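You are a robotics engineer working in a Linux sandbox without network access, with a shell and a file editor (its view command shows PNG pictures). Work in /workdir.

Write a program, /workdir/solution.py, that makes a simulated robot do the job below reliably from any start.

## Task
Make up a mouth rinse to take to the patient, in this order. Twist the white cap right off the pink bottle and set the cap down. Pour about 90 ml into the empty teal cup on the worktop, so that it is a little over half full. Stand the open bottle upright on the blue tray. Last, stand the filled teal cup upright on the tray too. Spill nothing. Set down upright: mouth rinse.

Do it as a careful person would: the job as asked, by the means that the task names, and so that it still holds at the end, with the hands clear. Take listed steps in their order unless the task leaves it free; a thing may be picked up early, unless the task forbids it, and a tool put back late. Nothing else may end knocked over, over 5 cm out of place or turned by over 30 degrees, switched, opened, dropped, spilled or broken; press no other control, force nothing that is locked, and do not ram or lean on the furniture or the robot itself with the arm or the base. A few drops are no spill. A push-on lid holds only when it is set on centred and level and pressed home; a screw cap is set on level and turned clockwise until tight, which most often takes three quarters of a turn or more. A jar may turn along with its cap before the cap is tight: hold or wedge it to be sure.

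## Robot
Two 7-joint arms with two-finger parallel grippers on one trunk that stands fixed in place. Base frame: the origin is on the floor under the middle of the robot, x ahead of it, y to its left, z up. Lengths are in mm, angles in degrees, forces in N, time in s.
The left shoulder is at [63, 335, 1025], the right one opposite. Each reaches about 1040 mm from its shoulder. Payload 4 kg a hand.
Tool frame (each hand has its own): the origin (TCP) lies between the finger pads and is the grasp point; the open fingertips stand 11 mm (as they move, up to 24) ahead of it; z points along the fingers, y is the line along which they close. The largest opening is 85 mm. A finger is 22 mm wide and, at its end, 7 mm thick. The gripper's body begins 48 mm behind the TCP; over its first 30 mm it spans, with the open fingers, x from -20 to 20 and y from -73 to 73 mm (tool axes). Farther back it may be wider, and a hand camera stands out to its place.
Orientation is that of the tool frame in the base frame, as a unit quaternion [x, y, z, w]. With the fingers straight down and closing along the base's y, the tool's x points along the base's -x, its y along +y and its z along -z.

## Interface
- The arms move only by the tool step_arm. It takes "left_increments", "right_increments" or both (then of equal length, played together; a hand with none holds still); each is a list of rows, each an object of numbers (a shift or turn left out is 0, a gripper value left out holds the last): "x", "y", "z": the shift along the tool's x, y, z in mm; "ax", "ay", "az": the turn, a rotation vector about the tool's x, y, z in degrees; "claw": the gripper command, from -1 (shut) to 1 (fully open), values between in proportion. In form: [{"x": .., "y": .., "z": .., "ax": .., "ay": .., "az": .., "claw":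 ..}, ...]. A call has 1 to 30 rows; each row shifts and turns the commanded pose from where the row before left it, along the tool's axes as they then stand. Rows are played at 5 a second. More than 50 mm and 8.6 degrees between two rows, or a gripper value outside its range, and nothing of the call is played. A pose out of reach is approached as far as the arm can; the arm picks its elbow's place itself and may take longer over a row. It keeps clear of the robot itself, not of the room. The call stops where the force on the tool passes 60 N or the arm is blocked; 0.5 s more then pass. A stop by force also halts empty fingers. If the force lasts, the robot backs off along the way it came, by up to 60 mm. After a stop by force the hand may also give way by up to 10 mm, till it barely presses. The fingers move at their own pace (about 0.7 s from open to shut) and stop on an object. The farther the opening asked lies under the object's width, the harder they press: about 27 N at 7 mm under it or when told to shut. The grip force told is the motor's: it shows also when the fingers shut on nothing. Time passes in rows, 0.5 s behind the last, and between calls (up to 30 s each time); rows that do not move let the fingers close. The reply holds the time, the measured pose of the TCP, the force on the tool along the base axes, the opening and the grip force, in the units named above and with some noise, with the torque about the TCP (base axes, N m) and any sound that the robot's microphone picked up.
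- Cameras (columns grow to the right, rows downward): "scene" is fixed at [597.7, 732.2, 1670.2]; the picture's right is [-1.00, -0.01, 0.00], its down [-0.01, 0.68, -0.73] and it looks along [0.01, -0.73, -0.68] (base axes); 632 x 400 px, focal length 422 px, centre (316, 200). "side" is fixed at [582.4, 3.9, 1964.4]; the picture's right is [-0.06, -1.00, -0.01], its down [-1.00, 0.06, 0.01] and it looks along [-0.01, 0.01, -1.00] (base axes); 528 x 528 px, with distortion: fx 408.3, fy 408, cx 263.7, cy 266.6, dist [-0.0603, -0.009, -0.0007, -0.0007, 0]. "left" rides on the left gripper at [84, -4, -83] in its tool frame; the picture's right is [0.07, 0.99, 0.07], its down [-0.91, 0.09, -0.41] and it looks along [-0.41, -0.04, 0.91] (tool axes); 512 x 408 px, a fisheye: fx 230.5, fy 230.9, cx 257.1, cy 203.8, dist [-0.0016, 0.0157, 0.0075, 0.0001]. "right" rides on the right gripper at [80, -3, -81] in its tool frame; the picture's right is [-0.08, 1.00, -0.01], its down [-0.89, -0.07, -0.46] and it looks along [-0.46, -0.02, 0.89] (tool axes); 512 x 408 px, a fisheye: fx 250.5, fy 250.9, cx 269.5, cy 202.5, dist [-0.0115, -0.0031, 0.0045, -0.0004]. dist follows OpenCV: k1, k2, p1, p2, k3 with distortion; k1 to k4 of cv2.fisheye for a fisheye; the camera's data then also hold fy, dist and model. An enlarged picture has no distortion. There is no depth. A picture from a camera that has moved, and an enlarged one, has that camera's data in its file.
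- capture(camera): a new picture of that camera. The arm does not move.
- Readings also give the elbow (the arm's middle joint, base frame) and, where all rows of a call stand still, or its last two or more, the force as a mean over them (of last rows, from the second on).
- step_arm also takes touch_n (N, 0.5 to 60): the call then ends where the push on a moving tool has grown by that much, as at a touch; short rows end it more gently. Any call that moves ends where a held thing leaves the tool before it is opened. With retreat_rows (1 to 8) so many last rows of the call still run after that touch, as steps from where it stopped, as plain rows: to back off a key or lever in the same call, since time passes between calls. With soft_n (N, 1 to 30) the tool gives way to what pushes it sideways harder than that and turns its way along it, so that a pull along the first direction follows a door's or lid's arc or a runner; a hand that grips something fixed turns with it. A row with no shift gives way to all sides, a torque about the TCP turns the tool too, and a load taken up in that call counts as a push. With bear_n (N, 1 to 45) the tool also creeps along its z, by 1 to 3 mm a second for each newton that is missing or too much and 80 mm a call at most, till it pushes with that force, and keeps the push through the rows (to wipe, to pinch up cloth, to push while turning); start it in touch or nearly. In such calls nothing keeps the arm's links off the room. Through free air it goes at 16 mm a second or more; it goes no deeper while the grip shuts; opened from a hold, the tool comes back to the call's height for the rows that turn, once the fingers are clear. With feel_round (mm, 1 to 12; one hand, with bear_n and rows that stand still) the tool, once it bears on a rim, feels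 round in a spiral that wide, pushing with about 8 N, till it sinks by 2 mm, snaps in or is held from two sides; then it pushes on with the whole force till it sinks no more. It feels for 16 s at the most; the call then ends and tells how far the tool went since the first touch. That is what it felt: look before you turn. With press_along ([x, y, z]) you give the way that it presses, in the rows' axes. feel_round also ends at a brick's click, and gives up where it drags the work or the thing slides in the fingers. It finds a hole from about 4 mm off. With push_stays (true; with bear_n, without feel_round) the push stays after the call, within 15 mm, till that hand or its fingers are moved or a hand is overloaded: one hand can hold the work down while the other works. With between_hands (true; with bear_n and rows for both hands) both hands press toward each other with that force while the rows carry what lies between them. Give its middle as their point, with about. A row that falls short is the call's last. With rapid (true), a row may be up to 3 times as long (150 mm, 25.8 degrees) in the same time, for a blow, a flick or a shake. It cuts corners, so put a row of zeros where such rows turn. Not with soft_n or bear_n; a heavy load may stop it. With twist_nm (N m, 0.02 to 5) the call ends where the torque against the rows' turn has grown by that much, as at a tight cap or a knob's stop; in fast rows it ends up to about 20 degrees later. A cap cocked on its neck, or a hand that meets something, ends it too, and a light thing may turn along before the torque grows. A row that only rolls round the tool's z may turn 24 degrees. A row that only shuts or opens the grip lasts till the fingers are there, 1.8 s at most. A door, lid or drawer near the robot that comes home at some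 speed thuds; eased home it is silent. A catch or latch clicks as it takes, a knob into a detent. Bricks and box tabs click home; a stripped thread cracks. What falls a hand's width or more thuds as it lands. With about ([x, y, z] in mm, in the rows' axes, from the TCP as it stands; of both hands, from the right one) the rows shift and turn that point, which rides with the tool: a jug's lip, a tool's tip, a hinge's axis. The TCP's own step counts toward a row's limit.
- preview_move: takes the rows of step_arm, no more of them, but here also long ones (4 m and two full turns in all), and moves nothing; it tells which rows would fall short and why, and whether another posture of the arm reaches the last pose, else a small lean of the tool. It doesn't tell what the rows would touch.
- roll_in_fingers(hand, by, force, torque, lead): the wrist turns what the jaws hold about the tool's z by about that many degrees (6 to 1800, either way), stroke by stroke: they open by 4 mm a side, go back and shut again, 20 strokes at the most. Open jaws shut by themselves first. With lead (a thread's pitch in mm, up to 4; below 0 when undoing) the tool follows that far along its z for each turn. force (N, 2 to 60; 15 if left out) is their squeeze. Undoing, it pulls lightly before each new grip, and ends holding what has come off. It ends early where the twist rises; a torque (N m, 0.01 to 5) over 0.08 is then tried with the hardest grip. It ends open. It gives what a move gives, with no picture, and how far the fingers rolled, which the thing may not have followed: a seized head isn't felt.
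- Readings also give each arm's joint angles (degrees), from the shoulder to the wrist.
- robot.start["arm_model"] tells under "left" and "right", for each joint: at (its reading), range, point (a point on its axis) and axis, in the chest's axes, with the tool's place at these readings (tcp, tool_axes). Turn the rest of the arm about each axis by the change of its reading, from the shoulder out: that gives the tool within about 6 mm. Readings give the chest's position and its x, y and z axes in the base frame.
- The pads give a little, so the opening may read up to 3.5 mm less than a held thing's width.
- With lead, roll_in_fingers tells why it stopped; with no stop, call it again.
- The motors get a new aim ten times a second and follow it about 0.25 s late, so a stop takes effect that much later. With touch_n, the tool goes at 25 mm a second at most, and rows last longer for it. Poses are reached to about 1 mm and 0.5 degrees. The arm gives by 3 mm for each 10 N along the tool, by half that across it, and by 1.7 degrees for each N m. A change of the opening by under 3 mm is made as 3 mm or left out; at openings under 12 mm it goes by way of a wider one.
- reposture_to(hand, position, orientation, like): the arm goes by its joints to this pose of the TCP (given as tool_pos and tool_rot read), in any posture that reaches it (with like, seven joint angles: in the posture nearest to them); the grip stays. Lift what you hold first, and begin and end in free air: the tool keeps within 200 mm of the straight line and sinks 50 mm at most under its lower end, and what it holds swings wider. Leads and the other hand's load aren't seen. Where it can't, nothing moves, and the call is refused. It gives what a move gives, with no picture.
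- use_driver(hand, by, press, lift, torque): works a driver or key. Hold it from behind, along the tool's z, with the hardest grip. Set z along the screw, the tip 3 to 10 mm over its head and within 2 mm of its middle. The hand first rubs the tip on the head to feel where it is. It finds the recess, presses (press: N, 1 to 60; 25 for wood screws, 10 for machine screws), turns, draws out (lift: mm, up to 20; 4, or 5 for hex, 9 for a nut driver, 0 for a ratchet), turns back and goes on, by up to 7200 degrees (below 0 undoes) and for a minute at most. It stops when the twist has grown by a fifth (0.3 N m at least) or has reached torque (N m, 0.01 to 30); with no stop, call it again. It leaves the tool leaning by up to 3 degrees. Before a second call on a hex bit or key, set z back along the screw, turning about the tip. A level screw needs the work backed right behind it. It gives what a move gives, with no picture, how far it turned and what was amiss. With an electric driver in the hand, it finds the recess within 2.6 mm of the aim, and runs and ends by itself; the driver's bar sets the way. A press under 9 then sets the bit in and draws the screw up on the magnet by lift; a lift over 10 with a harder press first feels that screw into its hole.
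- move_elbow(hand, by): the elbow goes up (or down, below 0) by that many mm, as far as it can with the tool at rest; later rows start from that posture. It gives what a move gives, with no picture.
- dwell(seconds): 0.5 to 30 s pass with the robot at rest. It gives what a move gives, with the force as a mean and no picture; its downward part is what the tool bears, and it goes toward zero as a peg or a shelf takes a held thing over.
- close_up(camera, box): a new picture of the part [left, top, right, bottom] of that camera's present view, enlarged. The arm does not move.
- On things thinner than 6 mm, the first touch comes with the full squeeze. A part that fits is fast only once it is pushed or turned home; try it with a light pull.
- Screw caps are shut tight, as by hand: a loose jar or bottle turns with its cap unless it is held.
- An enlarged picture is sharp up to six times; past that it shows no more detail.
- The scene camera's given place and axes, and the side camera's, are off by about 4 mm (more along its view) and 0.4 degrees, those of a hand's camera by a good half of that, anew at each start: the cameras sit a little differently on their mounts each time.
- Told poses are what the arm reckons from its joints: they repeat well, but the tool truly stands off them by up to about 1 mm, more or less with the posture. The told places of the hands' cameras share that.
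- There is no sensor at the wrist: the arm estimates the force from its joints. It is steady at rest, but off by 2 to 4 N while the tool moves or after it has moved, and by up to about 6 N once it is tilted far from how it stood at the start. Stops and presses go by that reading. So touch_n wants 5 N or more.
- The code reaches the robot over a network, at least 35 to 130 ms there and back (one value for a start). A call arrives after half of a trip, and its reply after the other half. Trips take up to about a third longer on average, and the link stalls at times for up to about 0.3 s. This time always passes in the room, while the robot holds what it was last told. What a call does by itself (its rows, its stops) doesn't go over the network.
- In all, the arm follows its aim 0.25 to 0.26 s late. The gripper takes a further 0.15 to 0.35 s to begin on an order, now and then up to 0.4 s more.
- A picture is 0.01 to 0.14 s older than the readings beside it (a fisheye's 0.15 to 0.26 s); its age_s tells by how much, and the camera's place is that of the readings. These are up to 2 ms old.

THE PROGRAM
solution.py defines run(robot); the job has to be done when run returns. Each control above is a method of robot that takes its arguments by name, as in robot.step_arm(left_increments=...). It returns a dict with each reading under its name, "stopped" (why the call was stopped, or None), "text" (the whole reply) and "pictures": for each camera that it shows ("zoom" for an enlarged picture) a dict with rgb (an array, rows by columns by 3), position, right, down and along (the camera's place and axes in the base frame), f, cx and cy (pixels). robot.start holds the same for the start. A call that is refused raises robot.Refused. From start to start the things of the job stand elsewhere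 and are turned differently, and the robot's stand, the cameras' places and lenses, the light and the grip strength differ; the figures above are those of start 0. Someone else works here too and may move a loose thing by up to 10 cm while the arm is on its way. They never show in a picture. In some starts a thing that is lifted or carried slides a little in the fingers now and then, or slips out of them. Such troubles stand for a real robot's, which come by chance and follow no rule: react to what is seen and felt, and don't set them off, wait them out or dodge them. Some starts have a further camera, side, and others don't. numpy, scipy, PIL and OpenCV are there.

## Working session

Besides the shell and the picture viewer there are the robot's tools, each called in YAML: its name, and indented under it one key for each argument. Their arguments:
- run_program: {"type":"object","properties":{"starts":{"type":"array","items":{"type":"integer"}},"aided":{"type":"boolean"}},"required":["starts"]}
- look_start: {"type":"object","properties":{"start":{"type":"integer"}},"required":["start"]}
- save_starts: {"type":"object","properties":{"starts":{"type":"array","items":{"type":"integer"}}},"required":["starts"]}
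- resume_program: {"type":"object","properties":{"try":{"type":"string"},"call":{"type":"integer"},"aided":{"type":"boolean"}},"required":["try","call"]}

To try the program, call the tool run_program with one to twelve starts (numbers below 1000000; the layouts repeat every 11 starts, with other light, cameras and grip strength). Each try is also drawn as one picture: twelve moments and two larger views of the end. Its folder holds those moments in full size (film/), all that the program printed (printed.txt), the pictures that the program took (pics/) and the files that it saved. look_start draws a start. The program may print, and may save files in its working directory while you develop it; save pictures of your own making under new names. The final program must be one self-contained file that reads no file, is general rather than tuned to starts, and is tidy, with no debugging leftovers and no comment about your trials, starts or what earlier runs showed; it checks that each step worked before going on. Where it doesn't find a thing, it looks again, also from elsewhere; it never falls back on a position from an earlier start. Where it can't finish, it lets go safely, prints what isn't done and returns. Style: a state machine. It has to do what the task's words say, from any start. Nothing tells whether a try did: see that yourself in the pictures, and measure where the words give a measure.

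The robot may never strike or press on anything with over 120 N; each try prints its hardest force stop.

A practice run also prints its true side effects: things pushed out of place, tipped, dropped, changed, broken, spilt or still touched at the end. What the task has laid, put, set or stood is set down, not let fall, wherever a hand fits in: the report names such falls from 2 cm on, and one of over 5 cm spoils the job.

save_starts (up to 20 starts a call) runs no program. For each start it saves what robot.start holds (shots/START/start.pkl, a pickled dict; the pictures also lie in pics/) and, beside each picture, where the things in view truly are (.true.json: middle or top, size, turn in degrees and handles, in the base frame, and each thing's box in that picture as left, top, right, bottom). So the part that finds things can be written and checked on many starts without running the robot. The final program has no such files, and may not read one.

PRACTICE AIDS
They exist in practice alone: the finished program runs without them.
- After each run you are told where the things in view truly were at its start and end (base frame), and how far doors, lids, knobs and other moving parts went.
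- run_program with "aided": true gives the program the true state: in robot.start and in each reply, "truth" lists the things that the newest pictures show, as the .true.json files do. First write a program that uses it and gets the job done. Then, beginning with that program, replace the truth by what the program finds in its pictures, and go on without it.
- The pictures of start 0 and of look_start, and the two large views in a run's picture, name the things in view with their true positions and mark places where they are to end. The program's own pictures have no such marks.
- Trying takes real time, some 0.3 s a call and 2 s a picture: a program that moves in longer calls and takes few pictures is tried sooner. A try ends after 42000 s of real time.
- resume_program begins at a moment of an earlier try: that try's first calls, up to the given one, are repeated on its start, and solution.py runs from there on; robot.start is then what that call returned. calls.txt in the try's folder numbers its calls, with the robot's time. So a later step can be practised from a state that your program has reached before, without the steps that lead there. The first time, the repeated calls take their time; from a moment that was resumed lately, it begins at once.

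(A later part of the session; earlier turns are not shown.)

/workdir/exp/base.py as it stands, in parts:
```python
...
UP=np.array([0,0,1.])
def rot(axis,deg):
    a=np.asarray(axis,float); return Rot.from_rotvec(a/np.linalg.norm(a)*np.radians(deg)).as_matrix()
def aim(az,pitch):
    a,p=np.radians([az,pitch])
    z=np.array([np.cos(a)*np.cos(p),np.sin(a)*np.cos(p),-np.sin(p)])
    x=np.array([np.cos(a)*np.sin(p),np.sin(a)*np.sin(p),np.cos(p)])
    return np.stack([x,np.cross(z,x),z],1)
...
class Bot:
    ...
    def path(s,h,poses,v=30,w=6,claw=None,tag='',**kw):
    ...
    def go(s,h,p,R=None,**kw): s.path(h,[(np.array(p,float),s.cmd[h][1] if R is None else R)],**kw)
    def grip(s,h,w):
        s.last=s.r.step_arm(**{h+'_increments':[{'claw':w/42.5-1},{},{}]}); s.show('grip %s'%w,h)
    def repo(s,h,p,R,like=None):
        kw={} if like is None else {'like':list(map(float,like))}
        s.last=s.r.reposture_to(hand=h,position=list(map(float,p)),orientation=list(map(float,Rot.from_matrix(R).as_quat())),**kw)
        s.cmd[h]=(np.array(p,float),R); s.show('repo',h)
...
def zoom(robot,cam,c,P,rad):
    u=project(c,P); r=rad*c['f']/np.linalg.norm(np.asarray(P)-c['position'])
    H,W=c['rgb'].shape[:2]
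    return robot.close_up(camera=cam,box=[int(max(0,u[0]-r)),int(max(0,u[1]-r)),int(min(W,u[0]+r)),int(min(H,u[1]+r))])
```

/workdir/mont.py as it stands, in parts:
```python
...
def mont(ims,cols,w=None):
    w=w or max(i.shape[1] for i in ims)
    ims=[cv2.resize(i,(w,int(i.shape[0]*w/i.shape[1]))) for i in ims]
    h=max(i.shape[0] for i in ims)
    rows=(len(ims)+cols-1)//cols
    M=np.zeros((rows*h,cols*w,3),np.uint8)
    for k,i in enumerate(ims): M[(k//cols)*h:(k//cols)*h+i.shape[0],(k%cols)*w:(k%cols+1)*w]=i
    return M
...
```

```bash
cd /workdir/runs/003_start9; ls . pics film; cat calls.txt | cut -c1-120; grep -v "^{'mouth\|^chest\|^left_\|^right_" printed.txt | cut -c1-420
```

```text
.:
calls.txt
film
film.png
pics
printed.txt
solution.py

film:
00_0s.png
01_9s.png
02_9s.png
03_10s.png
04_15s.png
05_21s.png
06_21s.png
07_26s.png
08_67s.png
09_69s.png
10_69s.png
11_69s.png

pics:
000_left.json
000_left.png
000_right.json
000_right.png
000_scene.json
000_scene.png
000_side.json
000_side.png
001_zoom.json
001_zoom.png
002_zoom.json
002_zoom.png
005_left.json
005_left.png
006_scene.json
006_scene.png
007_zoom.json
007_zoom.png
010_left.json
010_left.png
012_left.json
012_left.png
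020_right.json
020_right.png
021_scene.json
021_scene.png
022_left.json
022_left.png
024_left.json
024_left.png
026_left.json
026_left.png
027_right.json
027_right.png
030_left.json
030_left.png
032_left.json
032_left.png
033_right.json
033_right.png
034_scene.json
034_scene.png
1 0.1 s close_up
2 0.2 s close_up
3 9.4 s reposture_to
4 9.5 s capture
5 9.6 s capture
6 9.7 s close_up
7 10.9 s step_arm
8 12.7 s step_arm
9 12.8 s capture
10 14.6 s step_arm
11 14.7 s capture
12 15.9 s step_arm
13 18.4 s dwell
14 20.8 s step_arm
15 23.2 s step_arm
16 25.5 s step_arm
17 25.6 s capture
18 25.6 s capture
19 25.8 s capture
20 27.8 s step_arm
21 27.8 s capture
22 29.8 s step_arm
23 30.0 s capture
24 30.1 s capture
25 66.7 s roll_in_fingers
26 66.8 s capture
27 68.4 s step_arm
28 68.5 s capture
29 68.6 s capture
30 68.7 s capture
5.48 times; it has an f, cx and cy of its own {'position': array([ 585.1,  628.6, 1857.9]), 'right': array([-0.9997, -0.0238,  0.    ]), 'down': array([-0.0201,  0.8429, -0.5377]), 'along': array([ 0.0128, -0.5376, -0.8431]), 'f': 1716.7, 'cx': 559.8, 'cy': 284.9, 'age_s': 0.02, 'rgb': (400, 632, 3)}
ik [ 2.51363802e+01  3.81113234e+01 -2.17271374e-01  1.25210010e+02
  7.57250590e-01 -6.33211642e+01 -9.54788755e-02]
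repo t 9.4 left [ 649.7   46.1 1000.7] err [-0.1  0.3 -0.1] [ 0.21  0.12 -0.11] F [2.2, -2.1, 0.8] T [0.08, 0.08, -0.09] w 85.3 0.0 q [24.6, 38.0, -0.8, 125.2, 0.8, -63.0, 0.4] el [297.9, 227.1, 1355.9] STOP None
time_s: 9.4
taken
{'position': array([ 587.4,   80.5, 1097.6]), 'right': array([-0.3616, -0.9321,  0.0203]), 'down': array([-0.5515,  0.1963, -0.8107]), 'along': array([ 0.7517, -0.3044, -0.585 ]), 'f': 357.6, 'cx': 215.3, 'cy': 240.9, 'age_s': 0.184, 'rgb': (512, 512, 3)}
pre t 10.9 left [684.8  28.7 953.7] err [-0.4  0.2 -0.2] [ 0.12  0.05 -0.01] F [1.9, -2.7, 1.0] T [0.19, 0.28, 0.09] w 85.3 0.0 q [24.9, 47.0, -0.6, 118.0, 0.7, -64.9, 0.4] el [341.9, 205.1, 1312.0] STOP None
time_s: 10.9
left joints allow a turn about the tool's z of: [320.0, -310.0]
in t 12.7 left [755.7  -6.  939.8] err [-0.3  0.  -0.2] [ 0.21  0.12 -0.11] F [2.7, -0.8, 1.7] T [0.07, 0.32, -0.13] w 85.3 0.1 q [25.1, 52.8, -0.5, 102.2, 0.7, -54.8, 0.3] el [366.1, 193.0, 1279.0] STOP None
grip 0 t 14.6 left [755.4  -5.9 940. ] err [-0.6  0.1  0. ] [ 0.29  0.1  -0.04] F [2.0, -0.5, 1.6] T [0.09, 0.31, -0.21] w 68.7 87.6 q [25.1, 52.7, -0.5, 102.3, 0.7, -54.8, 0.3] el [366.0, 193.0, 1280.0] STOP None
lift t 15.9 left [755.6  -5.4 960. ] err [-0.4  0.6  0. ] [ 0.29  0.1  -0.04] F [1.4, -1.0, -3.3] T [-0.03, 0.12, -0.15] w 68.7 87.8 q [25.0, 50.2, -0.6, 102.4, 0.7, -52.5, 0.3] el [354.9, 198.0, 1294.0] STOP None
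dwell t 18.4 left [755.6  -5.5 960. ] err [-0.4  0.5  0. ] [ 0.21  0.12 -0.11] F [1.3, -1.2, -3.4] T [-0.02, 0.12, -0.09] w 68.7 88.1 q [25.0, 50.2, -0.6, 102.4, 0.7, -52.5, 0.3] el [354.9, 198.0, 1294.0] STOP None
carry t 20.8 left [ 619.8 -109.5  960.2] err [-0.2  0.5  0.2] [0.22 0.09 0.17] F [2.1, -0.7, -2.1] T [0.08, 0.08, -0.23] w 68.7 87.4 q [28.5, 47.4, -6.4, 113.8, 12.6, -60.2, 0.6] el [334.0, 187.0, 1310.0] STOP None
down t 23.2 left [ 619.5 -110.1  940.1] err [-0.5 -0.1  5.1] [ 0.15 -0.06  0.16] F [2.5, -1.5, -0.3] T [-0.01, -0.01, -0.04] w 68.7 87.4 q [28.7, 50.2, -6.3, 113.5, 12.4, -62.8, 1.4] el [346.1, 180.0, 1293.9] STOP stopped in row 7 (left hand): the force on the tool changed by as much as was asked; the commanded pose now lies on the row's line, as far along as the tool got
time_s: 23.2
left joints allow a turn about the tool's z of: [300.0, -320.0]
stopped in row 7 (left hand): the force on the tool changed by as much as was asked; the commanded pose now lies on the row's line, as far along as the tool got
above t 25.5 right [ 619.4 -110.1 1117.8] err [-0.6 -0.1 -0.2] [0.   0.23 0.11] F [-0.6, 0.6, 2.5] T [-0.02, -0.15, 0.09] w 85.3 0.0 q [15.4, 50.5, -39.7, 18.9, 32.6, 114.3, 151.6] el [371.9, -250.9, 1295.0] STOP None
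on t 27.8 right [ 619.8 -109.9 1053.3] err [-0.2  0.1  0.3] [ 0.   -0.    0.11] F [-0.2, -0.5, 2.0] T [0.24, -0.05, 0.01] w 85.3 0.0 q [8.9, 48.0, -41.4, 39.7, 29.9, 99.2, 145.8] el [367.0, -288.9, 1310.1] STOP None
grip 0 t 29.8 right [ 620.2 -110.2 1052.8] err [ 0.2 -0.2 -0.2] [-0.11 -0.    0.  ] F [0.0, -1.1, 2.0] T [0.26, -0.01, 0.02] w 30.4 86.8 q [8.8, 48.0, -41.4, 39.8, 29.9, 99.1, 145.8] el [367.0, -288.9, 1310.1] STOP None
time_s: 66.7
fingers rolled: -370.0
strokes: 3
stopped: it has come off its thread and is still held
up t 68.4 right [ 618.5 -110.8 1101.5] err [-0.3  0.5 -0.3] [-0.11 -0.01 -0.  ] F [-0.1, -0.1, 2.5] T [0.15, -0.09, -0.01] w 30.4 90.8 q [13.2, 47.9, -36.3, 27.9, 27.7, 108.1, 159.7] el [362.9, -265.9, 1310.2] STOP None
```

View /workdir/runs/003_start9/film.png

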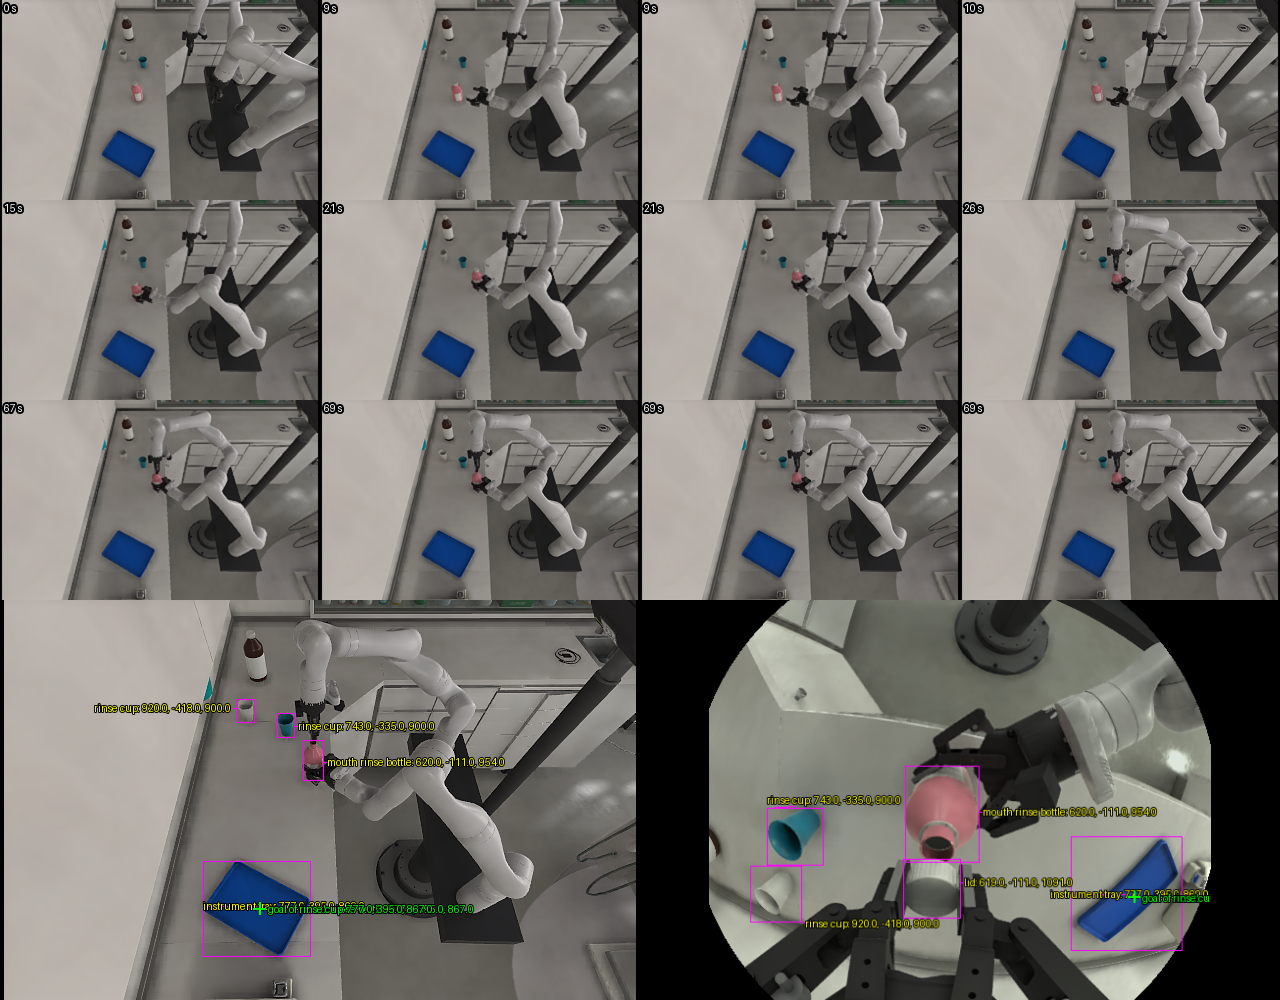

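```bash
cd /workdir; cat > m.py <<'E'
import sys,cv2,glob,os
from mont import mont
# usage: m.py out cols width files...
out,cols,w=sys.argv[1],int(sys.argv[2]),int(sys.argv[3]); ims=[]
for f in sys.argv[4:]:
    i=cv2.imread(f); cv2.putText(i,os.path.basename(f)[:-4],(5,20),0,0.6,(0,255,255),1); ims.append(i)
cv2.imwrite(out,mont(ims,cols,w))
E
P=runs/003_start9/pics; python3 m.py viz/a.png 3 560 $P/001_zoom.png $P/002_zoom.png $P/007_zoom.png $P/005_left.png $P/012_left.png $P/020_right.png $P/026_left.png $P/027_right.png $P/032_left.png; head -c 1800 runs/003_start9/printed.txt | tail -c 900; sed -n 3,22p runs/003_start9/printed.txt | cut -c1-200
```

```text
e_s': 0.02, 'rgb': (400, 632, 3)}
ik [ 2.51363802e+01  3.81113234e+01 -2.17271374e-01  1.25210010e+02
  7.57250590e-01 -6.33211642e+01 -9.54788755e-02]
repo t 9.4 left [ 649.7   46.1 1000.7] err [-0.1  0.3 -0.1] [ 0.21  0.12 -0.11] F [2.2, -2.1, 0.8] T [0.08, 0.08, -0.09] w 85.3 0.0 q [24.6, 38.0, -0.8, 125.2, 0.8, -63.0, 0.4] el [297.9, 227.1, 1355.9] STOP None
time_s: 9.4
left_tool_pos: [649.7, 46.1, 1000.7]
left_tool_rot: [0.747, -0.174, 0.625, 0.144]
left_ft_force: [2.2, -2.1, 0.8]
left_ft_torque: [0.08, 0.08, -0.09]
left_width: 85.3
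left_grip_force: 0.0
left_joint angles: [24.6, 38.0, -0.8, 125.2, 0.8, -63.0, 0.4]
left_elbow: [297.9, 227.1, 1355.9]
right_tool_pos: [411.6, -204.6, 1158.9]
right_tool_rot: [-0.001, 1.0, 0.0, 0.0]
right_ft_force: [-0.3, -0.4, 2.4]
right_ft_torque: [0.09, -0.06, -0.04]
right_width: 85.3
right_grip_force: 0.2
right_joint angles: [-19.2, 13.4, -51.2, 75.6,ik [ 2.51363802e+01  3.81113234e+01 -2.17271374e-01  1.25210010e+02
  7.57250590e-01 -6.33211642e+01 -9.54788755e-02]
repo t 9.4 left [ 649.7   46.1 1000.7] err [-0.1  0.3 -0.1] [ 0.21  0.12 -0.11] F [2.2, -2.1, 0.8] T [0.08, 0.08, -0.09] w 85.3 0.0 q [24.6, 38.0, -0.8, 125.2, 0.8, -63.0, 0.4] el [297.9, 227.1, 1355.
time_s: 9.4
left_tool_pos: [649.7, 46.1, 1000.7]
left_tool_rot: [0.747, -0.174, 0.625, 0.144]
left_ft_force: [2.2, -2.1, 0.8]
left_ft_torque: [0.08, 0.08, -0.09]
left_width: 85.3
left_grip_force: 0.0
left_joint angles: [24.6, 38.0, -0.8, 125.2, 0.8, -63.0, 0.4]
left_elbow: [297.9, 227.1, 1355.9]
right_tool_pos: [411.6, -204.6, 1158.9]
right_tool_rot: [-0.001, 1.0, 0.0, 0.0]
right_ft_force: [-0.3, -0.4, 2.4]
right_ft_torque: [0.09, -0.06, -0.04]
right_width: 85.3
right_grip_force: 0.2
right_joint angles: [-19.2, 13.4, -51.2, 75.6, 10.4, 95.8, 149.9]
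right_elbow: [144.9, -368.0, 1435.1]
```

View /workdir/viz/a.png

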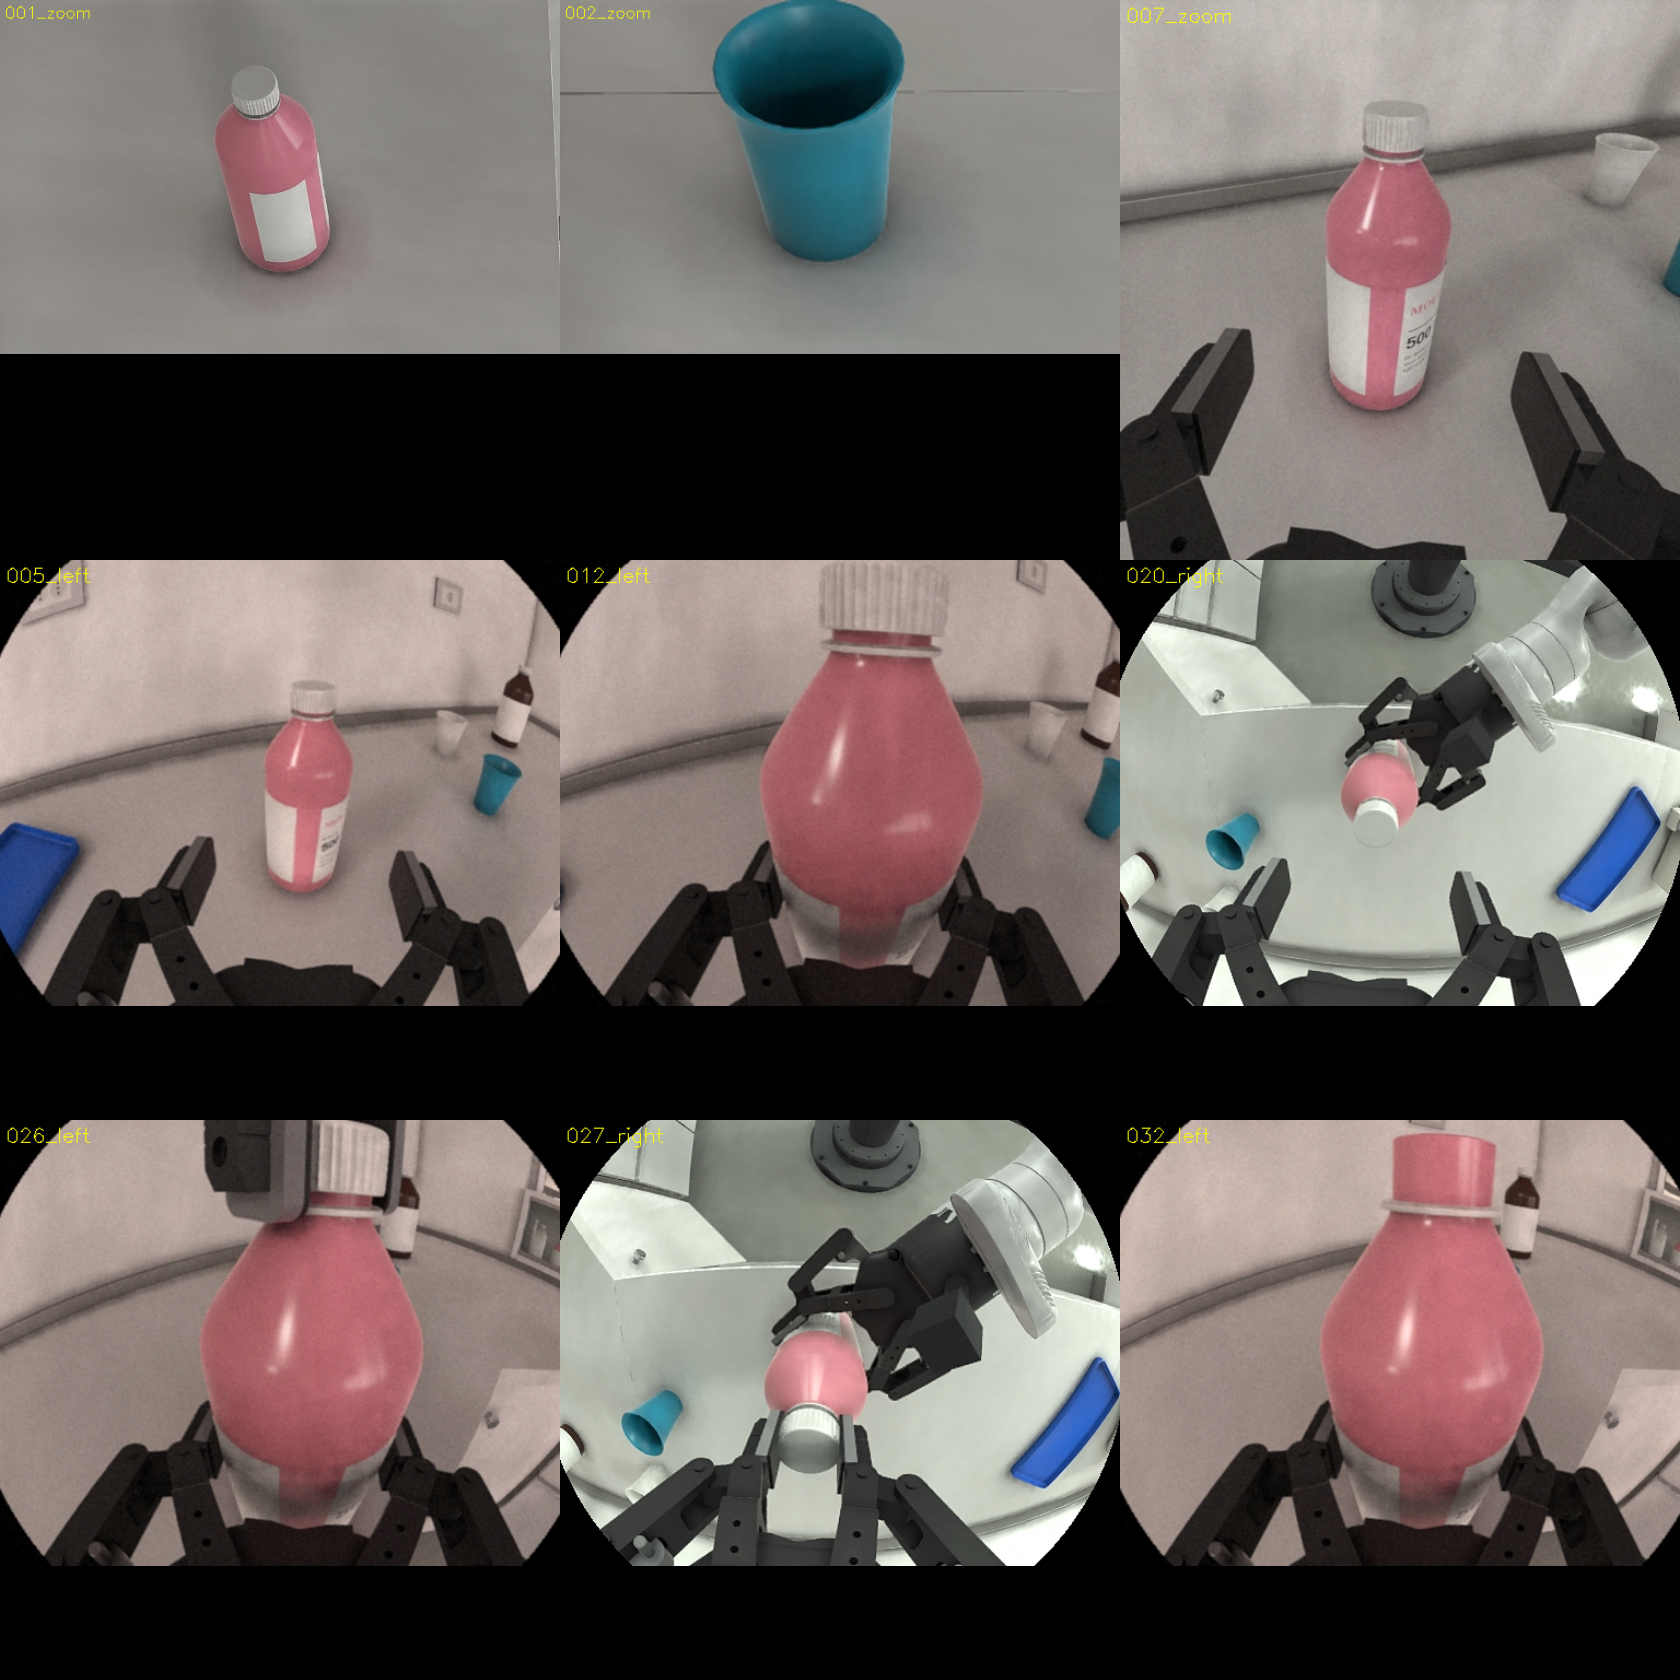

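```bash
cd /workdir; cat > exp/e2.py <<'E'
def run(robot):
    b=Bot(robot); z0=860
    p,R=b.pose('right')
    b.go('right',[600,-240,p[2]],tag='over')
    b.go('right',[600,-240,z0+40],tag='low')
    b.go('right',[600,-240,z0+15],v=3,touch_n=6,tag='touch')
    b.grip('right',50)
    b.go('right',[560,-300,z0+200],tag='up')
    C=np.array([743,-335,941.])
    Rr=aim(20,30); cam=C-aim(20,55)[:,2]*230
    b.repo('right',cam-Rr@np.array([82,0,-82]),Rr,[0,10,0,110,0,-10,0])
    c=robot.capture(camera='right')['pictures']['right']
    zoom(robot,'right',c,C-UP*15,55)
    az=-35; R0=aim(az,10); f=aim(az,0)[:,2]; d=np.cross(f,UP)
    prof=np.array([[13,0],[13,-17],[16,-18],[16,-21],[14,-22],[22,-35],[32,-50],[35,-58],[35,-188]])
    prof=np.concatenate([np.linspace(prof[i],prof[i+1],20) for i in range(len(prof)-1)])
    def pose(t):
        s,c=np.sin(np.radians(t)),np.cos(np.radians(t))
        u=-12+(prof[:,0]-13)*c+prof[:,1]*s; v=-(prof[:,0]-13)*s+prof[:,1]*c
        h=max(12,8-v[u>-44].min())
        Q=rot(f,t); lip=C-12*d+UP*h
        return lip-Q@(UP*108+13*d),Q@R0
    p,R=b.pose('left')
    b.go('left',p+UP*110,v=15,tag='lift')
    p,R=pose(30); print(p)
    b.go('left',p*[1,1,0]+UP*1050-d*30,R0,v=15,tag='carry')
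    b.path('left',[pose(t) for t in (30,35,40)],v=8,w=3,tag='tilt')
    for t in range(42,80,2):
        b.go('left',*pose(t),tag=str(t))
        b.last=robot.dwell(seconds=1.5); print('   ',b.last['left_ft_force'],b.last['left_ft_torque'],[l for l in b.last['text'].split('\n') if not l.startswith(('left_','right_','chest','time'))])
        r=zoom(robot,'right',c,C-UP*15,55)
    print(r['truth'])
    robot.capture(camera='right');robot.capture(camera='left');robot.capture(camera='scene')
E
cat exp/base.py exp/e2.py > solution.py
```

```text
(no output)
```

resume_program:
  try: "003_start9"
  call: 30
  aided: true

```text
start 9: the program ran to its end; ended at 159 s after 71 calls; force stops 0; side effects: rinse bottle tipped; rinse bottle is still touched; picture: runs/004_start9/film.png
truly, at the start (base frame, mm): mouth rinse bottle middle [756.0, -6.0, 954.0], turned -51.0 degrees; rinse cup middle [743.0, -335.0, 900.0], turned 34.0 degrees; instrument tray middle [777.0, 395.0, 869.0], turned -26.0 degrees; lid middle [756.0, -6.0, 1043.0], turned -51.0 degrees
truly, at the end (base frame, mm): mouth rinse bottle middle [805.0, -247.0, 957.0], turned -41.0 degrees; rinse cup middle [745.0, -338.0, 900.0], turned 32.0 degrees; instrument tray middle [777.0, 395.0, 869.0], turned -26.0 degrees; lid middle [604.0, -241.0, 868.0], turned -63.0 degrees; rinse cup middle [920.0, -418.0, 900.0], turned -88.0 degrees; deep cabinet top drawer middle [693.0, -131.0, 585.0], slid to 0.0 (shut 0.0, open 360.0); hypochlorite bottle middle [911.0, -706.0, 972.0], turned -172.0 degrees
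truly, parts that move: deep cabinet top drawer slides from 0 (shut) to 360 (open) mm: 0 at the start, 0 to 0 on the way, 0 at the end
 87.3 q [62.4, 78.7, 52.2, 59.6, -27.9, -24.1, 40.8] el [257.9, -32.9, 1102.1] STOP None
    [1.4, -1.4, -2.4] [0.05, 0.05, 0.01] []
70 t 143.9 left [ 810.2 -237.9  946. ] err [-0.4  0.5 -1. ] [-0.04  0.17 -0.13] F [2.2, -0.9, -2.8] T [-0.09, 0.04, -0.2] w 68.7 88.0 q [62.7, 78.9, 53.0, 59.8, -27.9, -24.0, 41.7] el [257.1, -34.0, 1101.0] STOP None
    [2.2, -0.8, -2.8] [-0.09, 0.03, -0.22] []
72 t 146.8 left [ 810.5 -237.7  948.3] err [-0.6  0.  -0.6] [ 0.1   0.22 -0.07] F [2.4, -1.3, -1.7] T [0.02, 0.31, -0.08] w 68.7 87.0 q [63.2, 79.4, 54.4, 59.7, -28.4, -23.7, 42.8] el [254.0, -35.9, 1096.8] STOP None
    [2.1, -1.6, -1.9] [0.07, 0.24, -0.01] []
74 t 149.8 left [ 811.2 -236.5  950. ] err [-0.3  0.7 -0.7] [ 0.22  0.14 -0.1 ] F [2.1, -2.3, -1.2] T [0.04, 0.3, -0.05] w 68.7 87.5 q [63.4, 79.8, 55.5, 59.8, -28.5, -23.6, 43.9] el [253.1, -38.0, 1093.9] STOP None
    [2.0, -2.2, -1.2] [0.05, 0.3, -0.07] []
76 t 152.8 left [ 811.7 -236.   951.7] err [-0.1  0.8 -1. ] [-0.2   0.15  0.02] F [1.4, -1.4, -1.0] T [0.15, 0.31, -0.22] w 68.7 87.7 q [63.8, 80.3, 56.7, 59.7, -29.1, -23.7, 44.9] el [251.1, -39.0, 1090.0] STOP None
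    [1.3, -1.4, -1.0] [0.16, 0.3, -0.22] []
78 t 156.5 left [ 812.2 -235.5  954.8] err [0.2 0.9 0. ] [ 0.   -0.06 -0.01] F [3.0, -0.9, -2.2] T [-0.07, 0.23, -0.21] w 68.7 87.6 q [64.1, 80.7, 58.1, 59.7, -29.5, -23.4, 46.1] el [249.1, -41.1, 1087.2] STOP None
    [2.9, -0.9, -2.2] [-0.08, 0.24, -0.21] []
[{'name': 'mouth rinse bottle', 'centre': [805.0, -247.0, 957.0], 'size': [70.0, 70.0, 188.0], 'yaw': -41.0, 'tilt': 78, 'foot_top_z': [892.0, 1022.0]}, {'name': 'rinse cup', 'centre': [745.0, -338.0, 900.0], 'size': [71.0, 68.0, 81.0], 'yaw': 32.0, 'tilt': 0, 'foot_top_z': [860.0, 940.0]}, {'name': 'instrument tray', 'centre': [777.0, 395.0, 869.0], 'size': [280.0, 180.0, 18.0], 'yaw': -26.0, 'tilt': 0, 'foot_top_z': [860.0, 878.0]}, {'name': 'lid', 'centre': [604.0, -241.0, 868.0], 'size': [31.0, 31.0, 16.0], 'yaw': -63.0, 'tilt': 0, 'foot_top_z': [860.0, 876.0]}, {'name': 'rinse cup', 'centre': [920.0, -418.0, 900.0], 'size': [71.0, 68.0, 81.0], 'yaw': -88.0, 'tilt': 0, 'foot_top_z': [860.0, 941.0]}, {'name': 'deep cabinet top drawer', 'centre': [693.0, -131.0, 585.0], 'handles': [[560.0, -135.0, 806.0]], 'moves': 'slides', 'axis': [-1.0, -0.04, 0.0], 'now': 0.0, 'shut_open': [0.0, 360.0]}, {'name': 'hypochlorite bottle', 'centre': [911.0, -706.0, 972.0], 'size': [88.0, 88.0, 225.0], 'yaw': -172.0, 'tilt': 0, 'foot_top_z': [860.0, 1085.0]}]
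```

```bash
cd /workdir; cut -c1-215 runs/004_start9/printed.txt | grep -v "^    " | head -24; ls runs/004_start9/pics | grep png | tr '\n' ' '; P=runs/004_start9/pics; python3 m.py viz/a.png 5 330 $(ls $P/*_zoom.png | tail -20);  python3 m.py viz/b.png 3 560 $(ls $P/*.png | tail -3)
```

```text
over t 70.3 right [ 600.6 -240.  1102.4] err [0.6 0.  1.1] [0.11 0.01 0.11] F [0.9, 1.0, 2.1] T [-0.06, 0.17, -0.04] w 30.4 91.3 q [-6.2, 38.3, -39.4, 48.3, 23.5, 99.2, 167.6] el [315.0, -365.1, 1358.2] STOP None
low t 72.3 right [ 601.3 -239.9  899.5] err [ 1.3  0.1 -0.5] [0. 0. 0.] F [-0.6, 0.8, 1.4] T [-0.04, -0.23, 0.1] w 30.4 90.7 q [-10.1, 44.9, -37.1, 76.4, 27.5, 67.5, 160.6] el [347.8, -387.9, 1325.9] STOP None
touch t 74.7 right [ 601.4 -240.7  883.5] err [ 1.4 -0.7  8.5] [0. 0. 0.] F [-0.4, 0.6, 1.8] T [-0.03, -0.01, 0.17] w 30.4 90.9 q [-10.0, 45.9, -36.7, 77.6, 28.2, 65.4, 160.1] el [354.2, -389.0, 1320.0] STOP stopped
grip 50 t 76.5 right [ 601.4 -240.7  883.5] err [0. 0. 0.] [0. 0. 0.] F [-0.2, 0.9, 1.3] T [-0.06, -0.04, 0.19] w 49.6 0.1 q [-10.0, 45.9, -36.7, 77.6, 28.2, 65.4, 160.1] el [354.2, -389.0, 1320.0] STOP None
up t 78.6 right [ 559.6 -299.5 1059.8] err [-0.4  0.5 -0.2] [0. 0. 0.] F [-1.4, -0.6, 1.2] T [0.18, -0.29, 0.04] w 49.9 0.1 q [-19.5, 32.0, -42.2, 68.5, 20.9, 86.7, 170.6] el [263.9, -410.1, 1384.1] STOP None
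repo t 89.3 right [ 647.3 -370.  1017.6] err [ 0.1 -0.1  0.2] [-0.26 -0.1   0.05] F [0.3, 0.3, 1.6] T [-0.06, 0.23, 0.0] w 49.9 0.1 q [-54.7, 30.1, -45.7, 116.9, 63.7, -16.9, -26.5] el [173.7, -503.1, 1391.0] STOP N
lift t 91.8 left [ 619.3 -110.6 1050.2] err [ 0.  -0.4  0.3] [-0.04  0.1   0.11] F [0.9, -1.2, -3.0] T [0.03, 0.14, -0.17] w 68.7 87.2 q [27.2, 35.5, -8.4, 112.1, 13.3, -47.0, -2.4] el [279.0, 222.9, 1367.9] STOP No
[ 787.31355774 -271.71368084  958.75135165]
carry t 96.4 left [ 805.5 -246.3 1049.7] err [ 1.   0.8 -0.3] [ 0.11 -0.17  0.04] F [2.6, -1.7, -1.7] T [0.07, 0.26, -0.24] w 68.7 87.8 q [40.9, 58.2, 4.7, 58.8, -9.5, -16.9, 4.7] el [333.8, 100.0, 1246.0] STOP None
tilt t 100.3 left [ 795.8 -260.   942.9] err [ 0.4  0.1 -0.8] [ 0.05  0.32 -0.06] F [1.3, -2.0, -2.4] T [0.03, 0.11, 0.08] w 68.7 87.6 q [57.8, 72.3, 35.8, 59.1, -24.2, -23.3, 26.4] el [280.0, -7.0, 1149.1] STOP Non
42 t 101.9 left [ 797.3 -257.4  944.9] err [ 0.4  0.7 -0.5] [0.15 0.19 0.11] F [1.0, -1.5, -1.6] T [0.06, 0.28, -0.1] w 68.7 88.0 q [58.2, 72.5, 37.0, 59.2, -24.3, -23.2, 27.5] el [277.9, -7.9, 1148.1] STOP None
44 t 104.9 left [ 798.3 -255.3  940.5] err [ 0.   0.8 -1.8] [ 0.   -0.05  0.05] F [2.4, -0.4, -2.9] T [-0.1, 0.08, -0.1] w 68.7 88.2 q [58.6, 73.4, 38.3, 59.3, -24.9, -24.0, 28.4] el [276.9, -12.0, 1141.3] STOP None
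46 t 108.0 left [ 799.9 -253.1  943.8] err [ 0.3  1.  -0.4] [0.08 0.   0.01] F [1.3, -1.2, -2.6] T [-0.13, 0.05, -0.11] w 68.7 87.5 q [59.0, 73.5, 39.5, 59.4, -25.1, -23.8, 29.6] el [274.8, -13.0, 1140.2] STOP None
48 t 111.0 left [ 800.6 -252.5  940.4] err [-0.3 -0.2 -1.2] [0.25 0.27 0.05] F [2.2, -1.9, -1.6] T [0.06, 0.49, 0.01] w 68.7 87.5 q [59.3, 74.1, 40.6, 59.3, -25.4, -23.5, 30.6] el [272.9, -15.9, 1135.9] STOP None
50 t 114.0 left [ 802.  -251.   942.4] err [-0.1 -0.4 -1.3] [0.31 0.25 0.16] F [2.1, -0.9, -2.6] T [-0.09, 0.15, -0.1] w 68.7 87.2 q [59.7, 74.4, 41.9, 59.2, -25.7, -23.1, 31.8] el [271.0, -17.0, 1133.9] STOP None
52 t 117.0 left [ 802.9 -249.1  944.6] err [-0.4 -0.2 -0.8] [-0.15  0.22  0.21] F [2.6, -1.8, -2.5] T [0.03, 0.13, -0.08] w 68.7 87.1 q [60.0, 74.7, 42.9, 59.4, -26.0, -23.5, 32.6] el [270.0, -19.0, 1131.9] STOP Non
54 t 120.0 left [ 804.4 -247.3  943.2] err [ 0.   0.  -1.3] [-0.    0.27  0.13] F [2.3, -0.8, -3.4] T [-0.08, 0.06, -0.06] w 68.7 87.3 q [60.3, 75.3, 44.2, 59.3, -26.4, -23.4, 33.7] el [268.0, -21.0, 1127.0] STOP No
56 t 123.0 left [ 805.6 -246.   943.1] err [ 0.2 -0.1 -1.5] [0.13 0.24 0.2 ] F [1.4, -1.0, -2.0] T [-0.01, 0.44, 0.03] w 68.7 87.5 q [60.7, 75.9, 45.5, 59.2, -26.9, -23.3, 34.9] el [267.1, -22.9, 1123.1] STOP None
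58 t 126.0 left [ 807.  -244.5  944.4] err [ 0.6  0.  -0.1] [0.07 0.18 0.24] F [2.0, -1.8, -1.5] T [-0.02, 0.31, -0.11] w 68.7 87.4 q [61.0, 76.2, 46.7, 59.3, -27.1, -23.3, 35.9] el [265.0, -25.1, 1120.1] STOP None
60 t 129.0 left [ 807.1 -243.4  942.8] err [-0.2 -0.2 -0.7] [0.3 0.1 0.2] F [1.8, -1.7, -0.9] T [0.1, 0.31, -0.07] w 68.7 87.9 q [61.5, 76.9, 48.0, 59.3, -27.6, -23.4, 37.0] el [263.0, -27.0, 1115.2] STOP None
62 t 132.0 left [ 808.3 -241.7  942.3] err [ 0.2  0.4 -1. ] [0.24 0.16 0.18] F [1.8, -1.3, -1.8] T [-0.02, 0.1, -0.06] w 68.7 87.9 q [61.7, 77.5, 49.1, 59.3, -28.0, -23.4, 38.1] el [261.8, -29.2, 1111.1] STOP None
64 t 134.9 left [ 809.3 -240.6  942.7] err [ 0.5  0.4 -1.4] [-0.01  0.41  0.27] F [2.0, -1.6, -1.0] T [-0.02, 0.27, -0.07] w 68.7 87.5 q [62.0, 77.9, 50.1, 59.3, -28.2, -23.3, 38.9] el [260.9, -29.9, 1109.1] STOP No
66 t 137.9 left [ 810.1 -239.   944.6] err [ 0.6  1.  -0.4] [ 0.07  0.08 -0.12] F [2.8, -1.2, -0.9] T [0.17, 0.16, -0.21] w 68.7 87.5 q [62.0, 78.1, 50.8, 59.6, -27.4, -24.1, 39.7] el [260.1, -30.9, 1106.9] STOP Non
68 t 140.9 left [ 810.7 -238.4  944.9] err [ 0.6  0.8 -1.1] [ 0.15 -0.05 -0.05] F [1.4, -1.4, -2.6] T [0.02, 0.02, 0.02] w 68.7 87.3 q [62.4, 78.7, 52.2, 59.6, -27.9, -24.1, 40.8] el [257.9, -32.9, 1102.1] STOP None
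036_scene.png 045_right.png 046_zoom.png 054_zoom.png 057_zoom.png 061_zoom.png 064_zoom.png 068_zoom.png 071_zoom.png 075_zoom.png 078_zoom.png 081_zoom.png 085_zoom.png 088_zoom.png 092_zoom.png 095_zoom.png 098_zoom.png 102_zoom.png 105_zoom.png 108_zoom.png 112_zoom.png 115_zoom.png 116_right.png 117_left.png 118_scene.png 
```

View /workdir/viz/a.png

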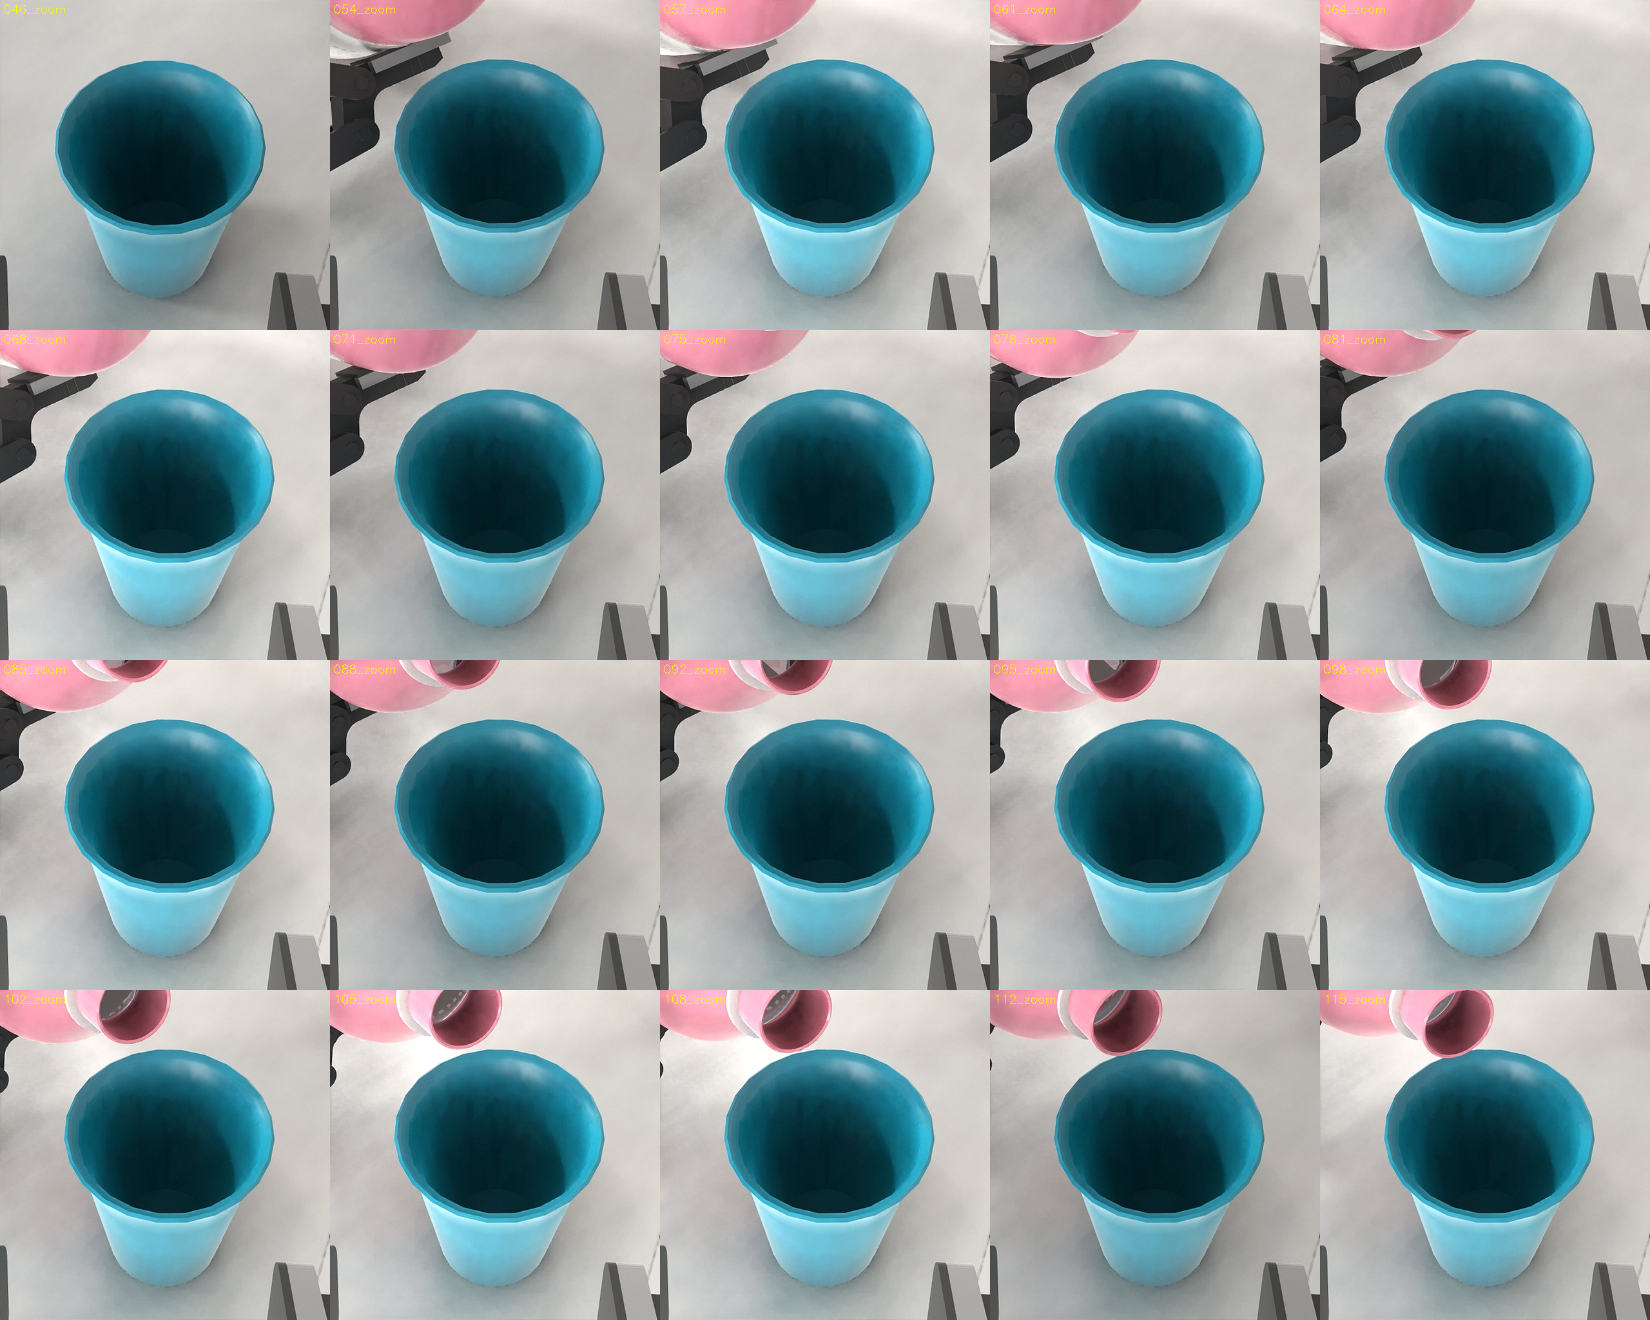

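View /workdir/viz/b.png

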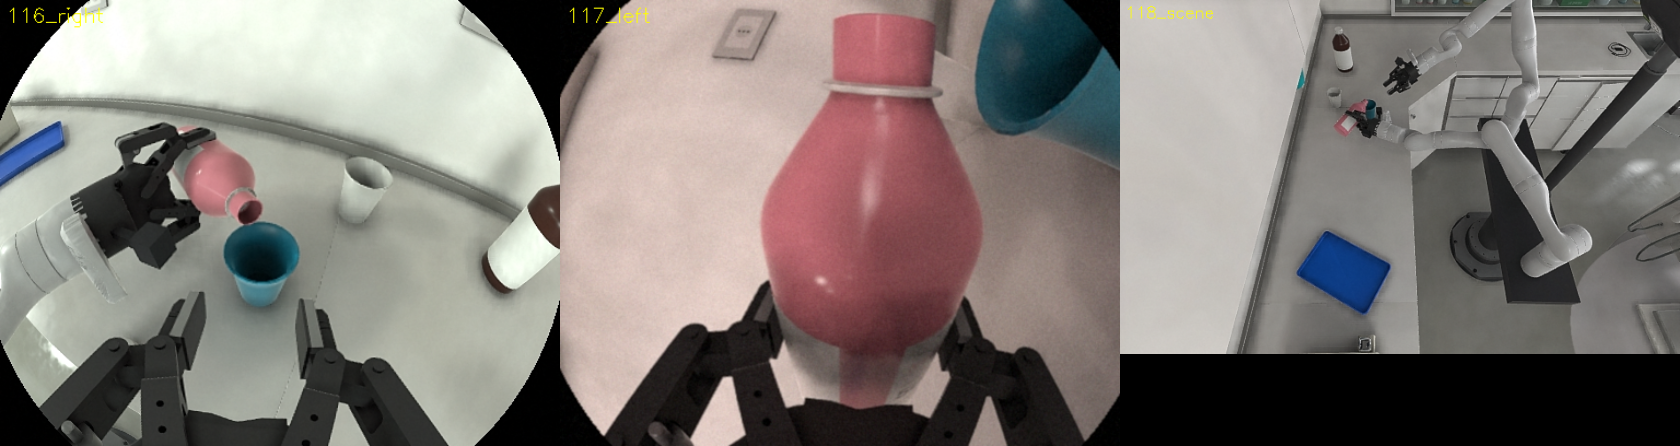

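```bash
cd /workdir; cat > exp/e3.py <<'E'
def run(robot):
    b=Bot(robot); z0=860
    C=np.array([745,-338,941.])
    c=robot.capture(camera='right')['pictures']['right']
    az=-35; R0=aim(az,10); f=aim(az,0)[:,2]; d=np.cross(f,UP)
    def pose(t):
        Q=rot(f,t); lip=C-12*d+UP*22
        return lip-Q@(UP*108+13*d),Q@R0
    for t in range(79,94,1):
        b.go('left',*pose(t),tag=str(t))
        r=zoom(robot,'right',c,C-UP*5,55)
        b.last=robot.dwell(seconds=2); print('   ',b.last['left_ft_force'],b.last['left_ft_torque'],[l for l in b.last['text'].split('\n') if not l.startswith(('left_','right_','chest','time'))])
        r=zoom(robot,'right',c,C-UP*5,55)
    robot.capture(camera='right');robot.capture(camera='left');robot.capture(camera='scene')
E
cat exp/base.py exp/e3.py > solution.py; tail -2 runs/004_start9/calls.txt
```

```text
100 158.9 s capture
101 159.0 s capture
```

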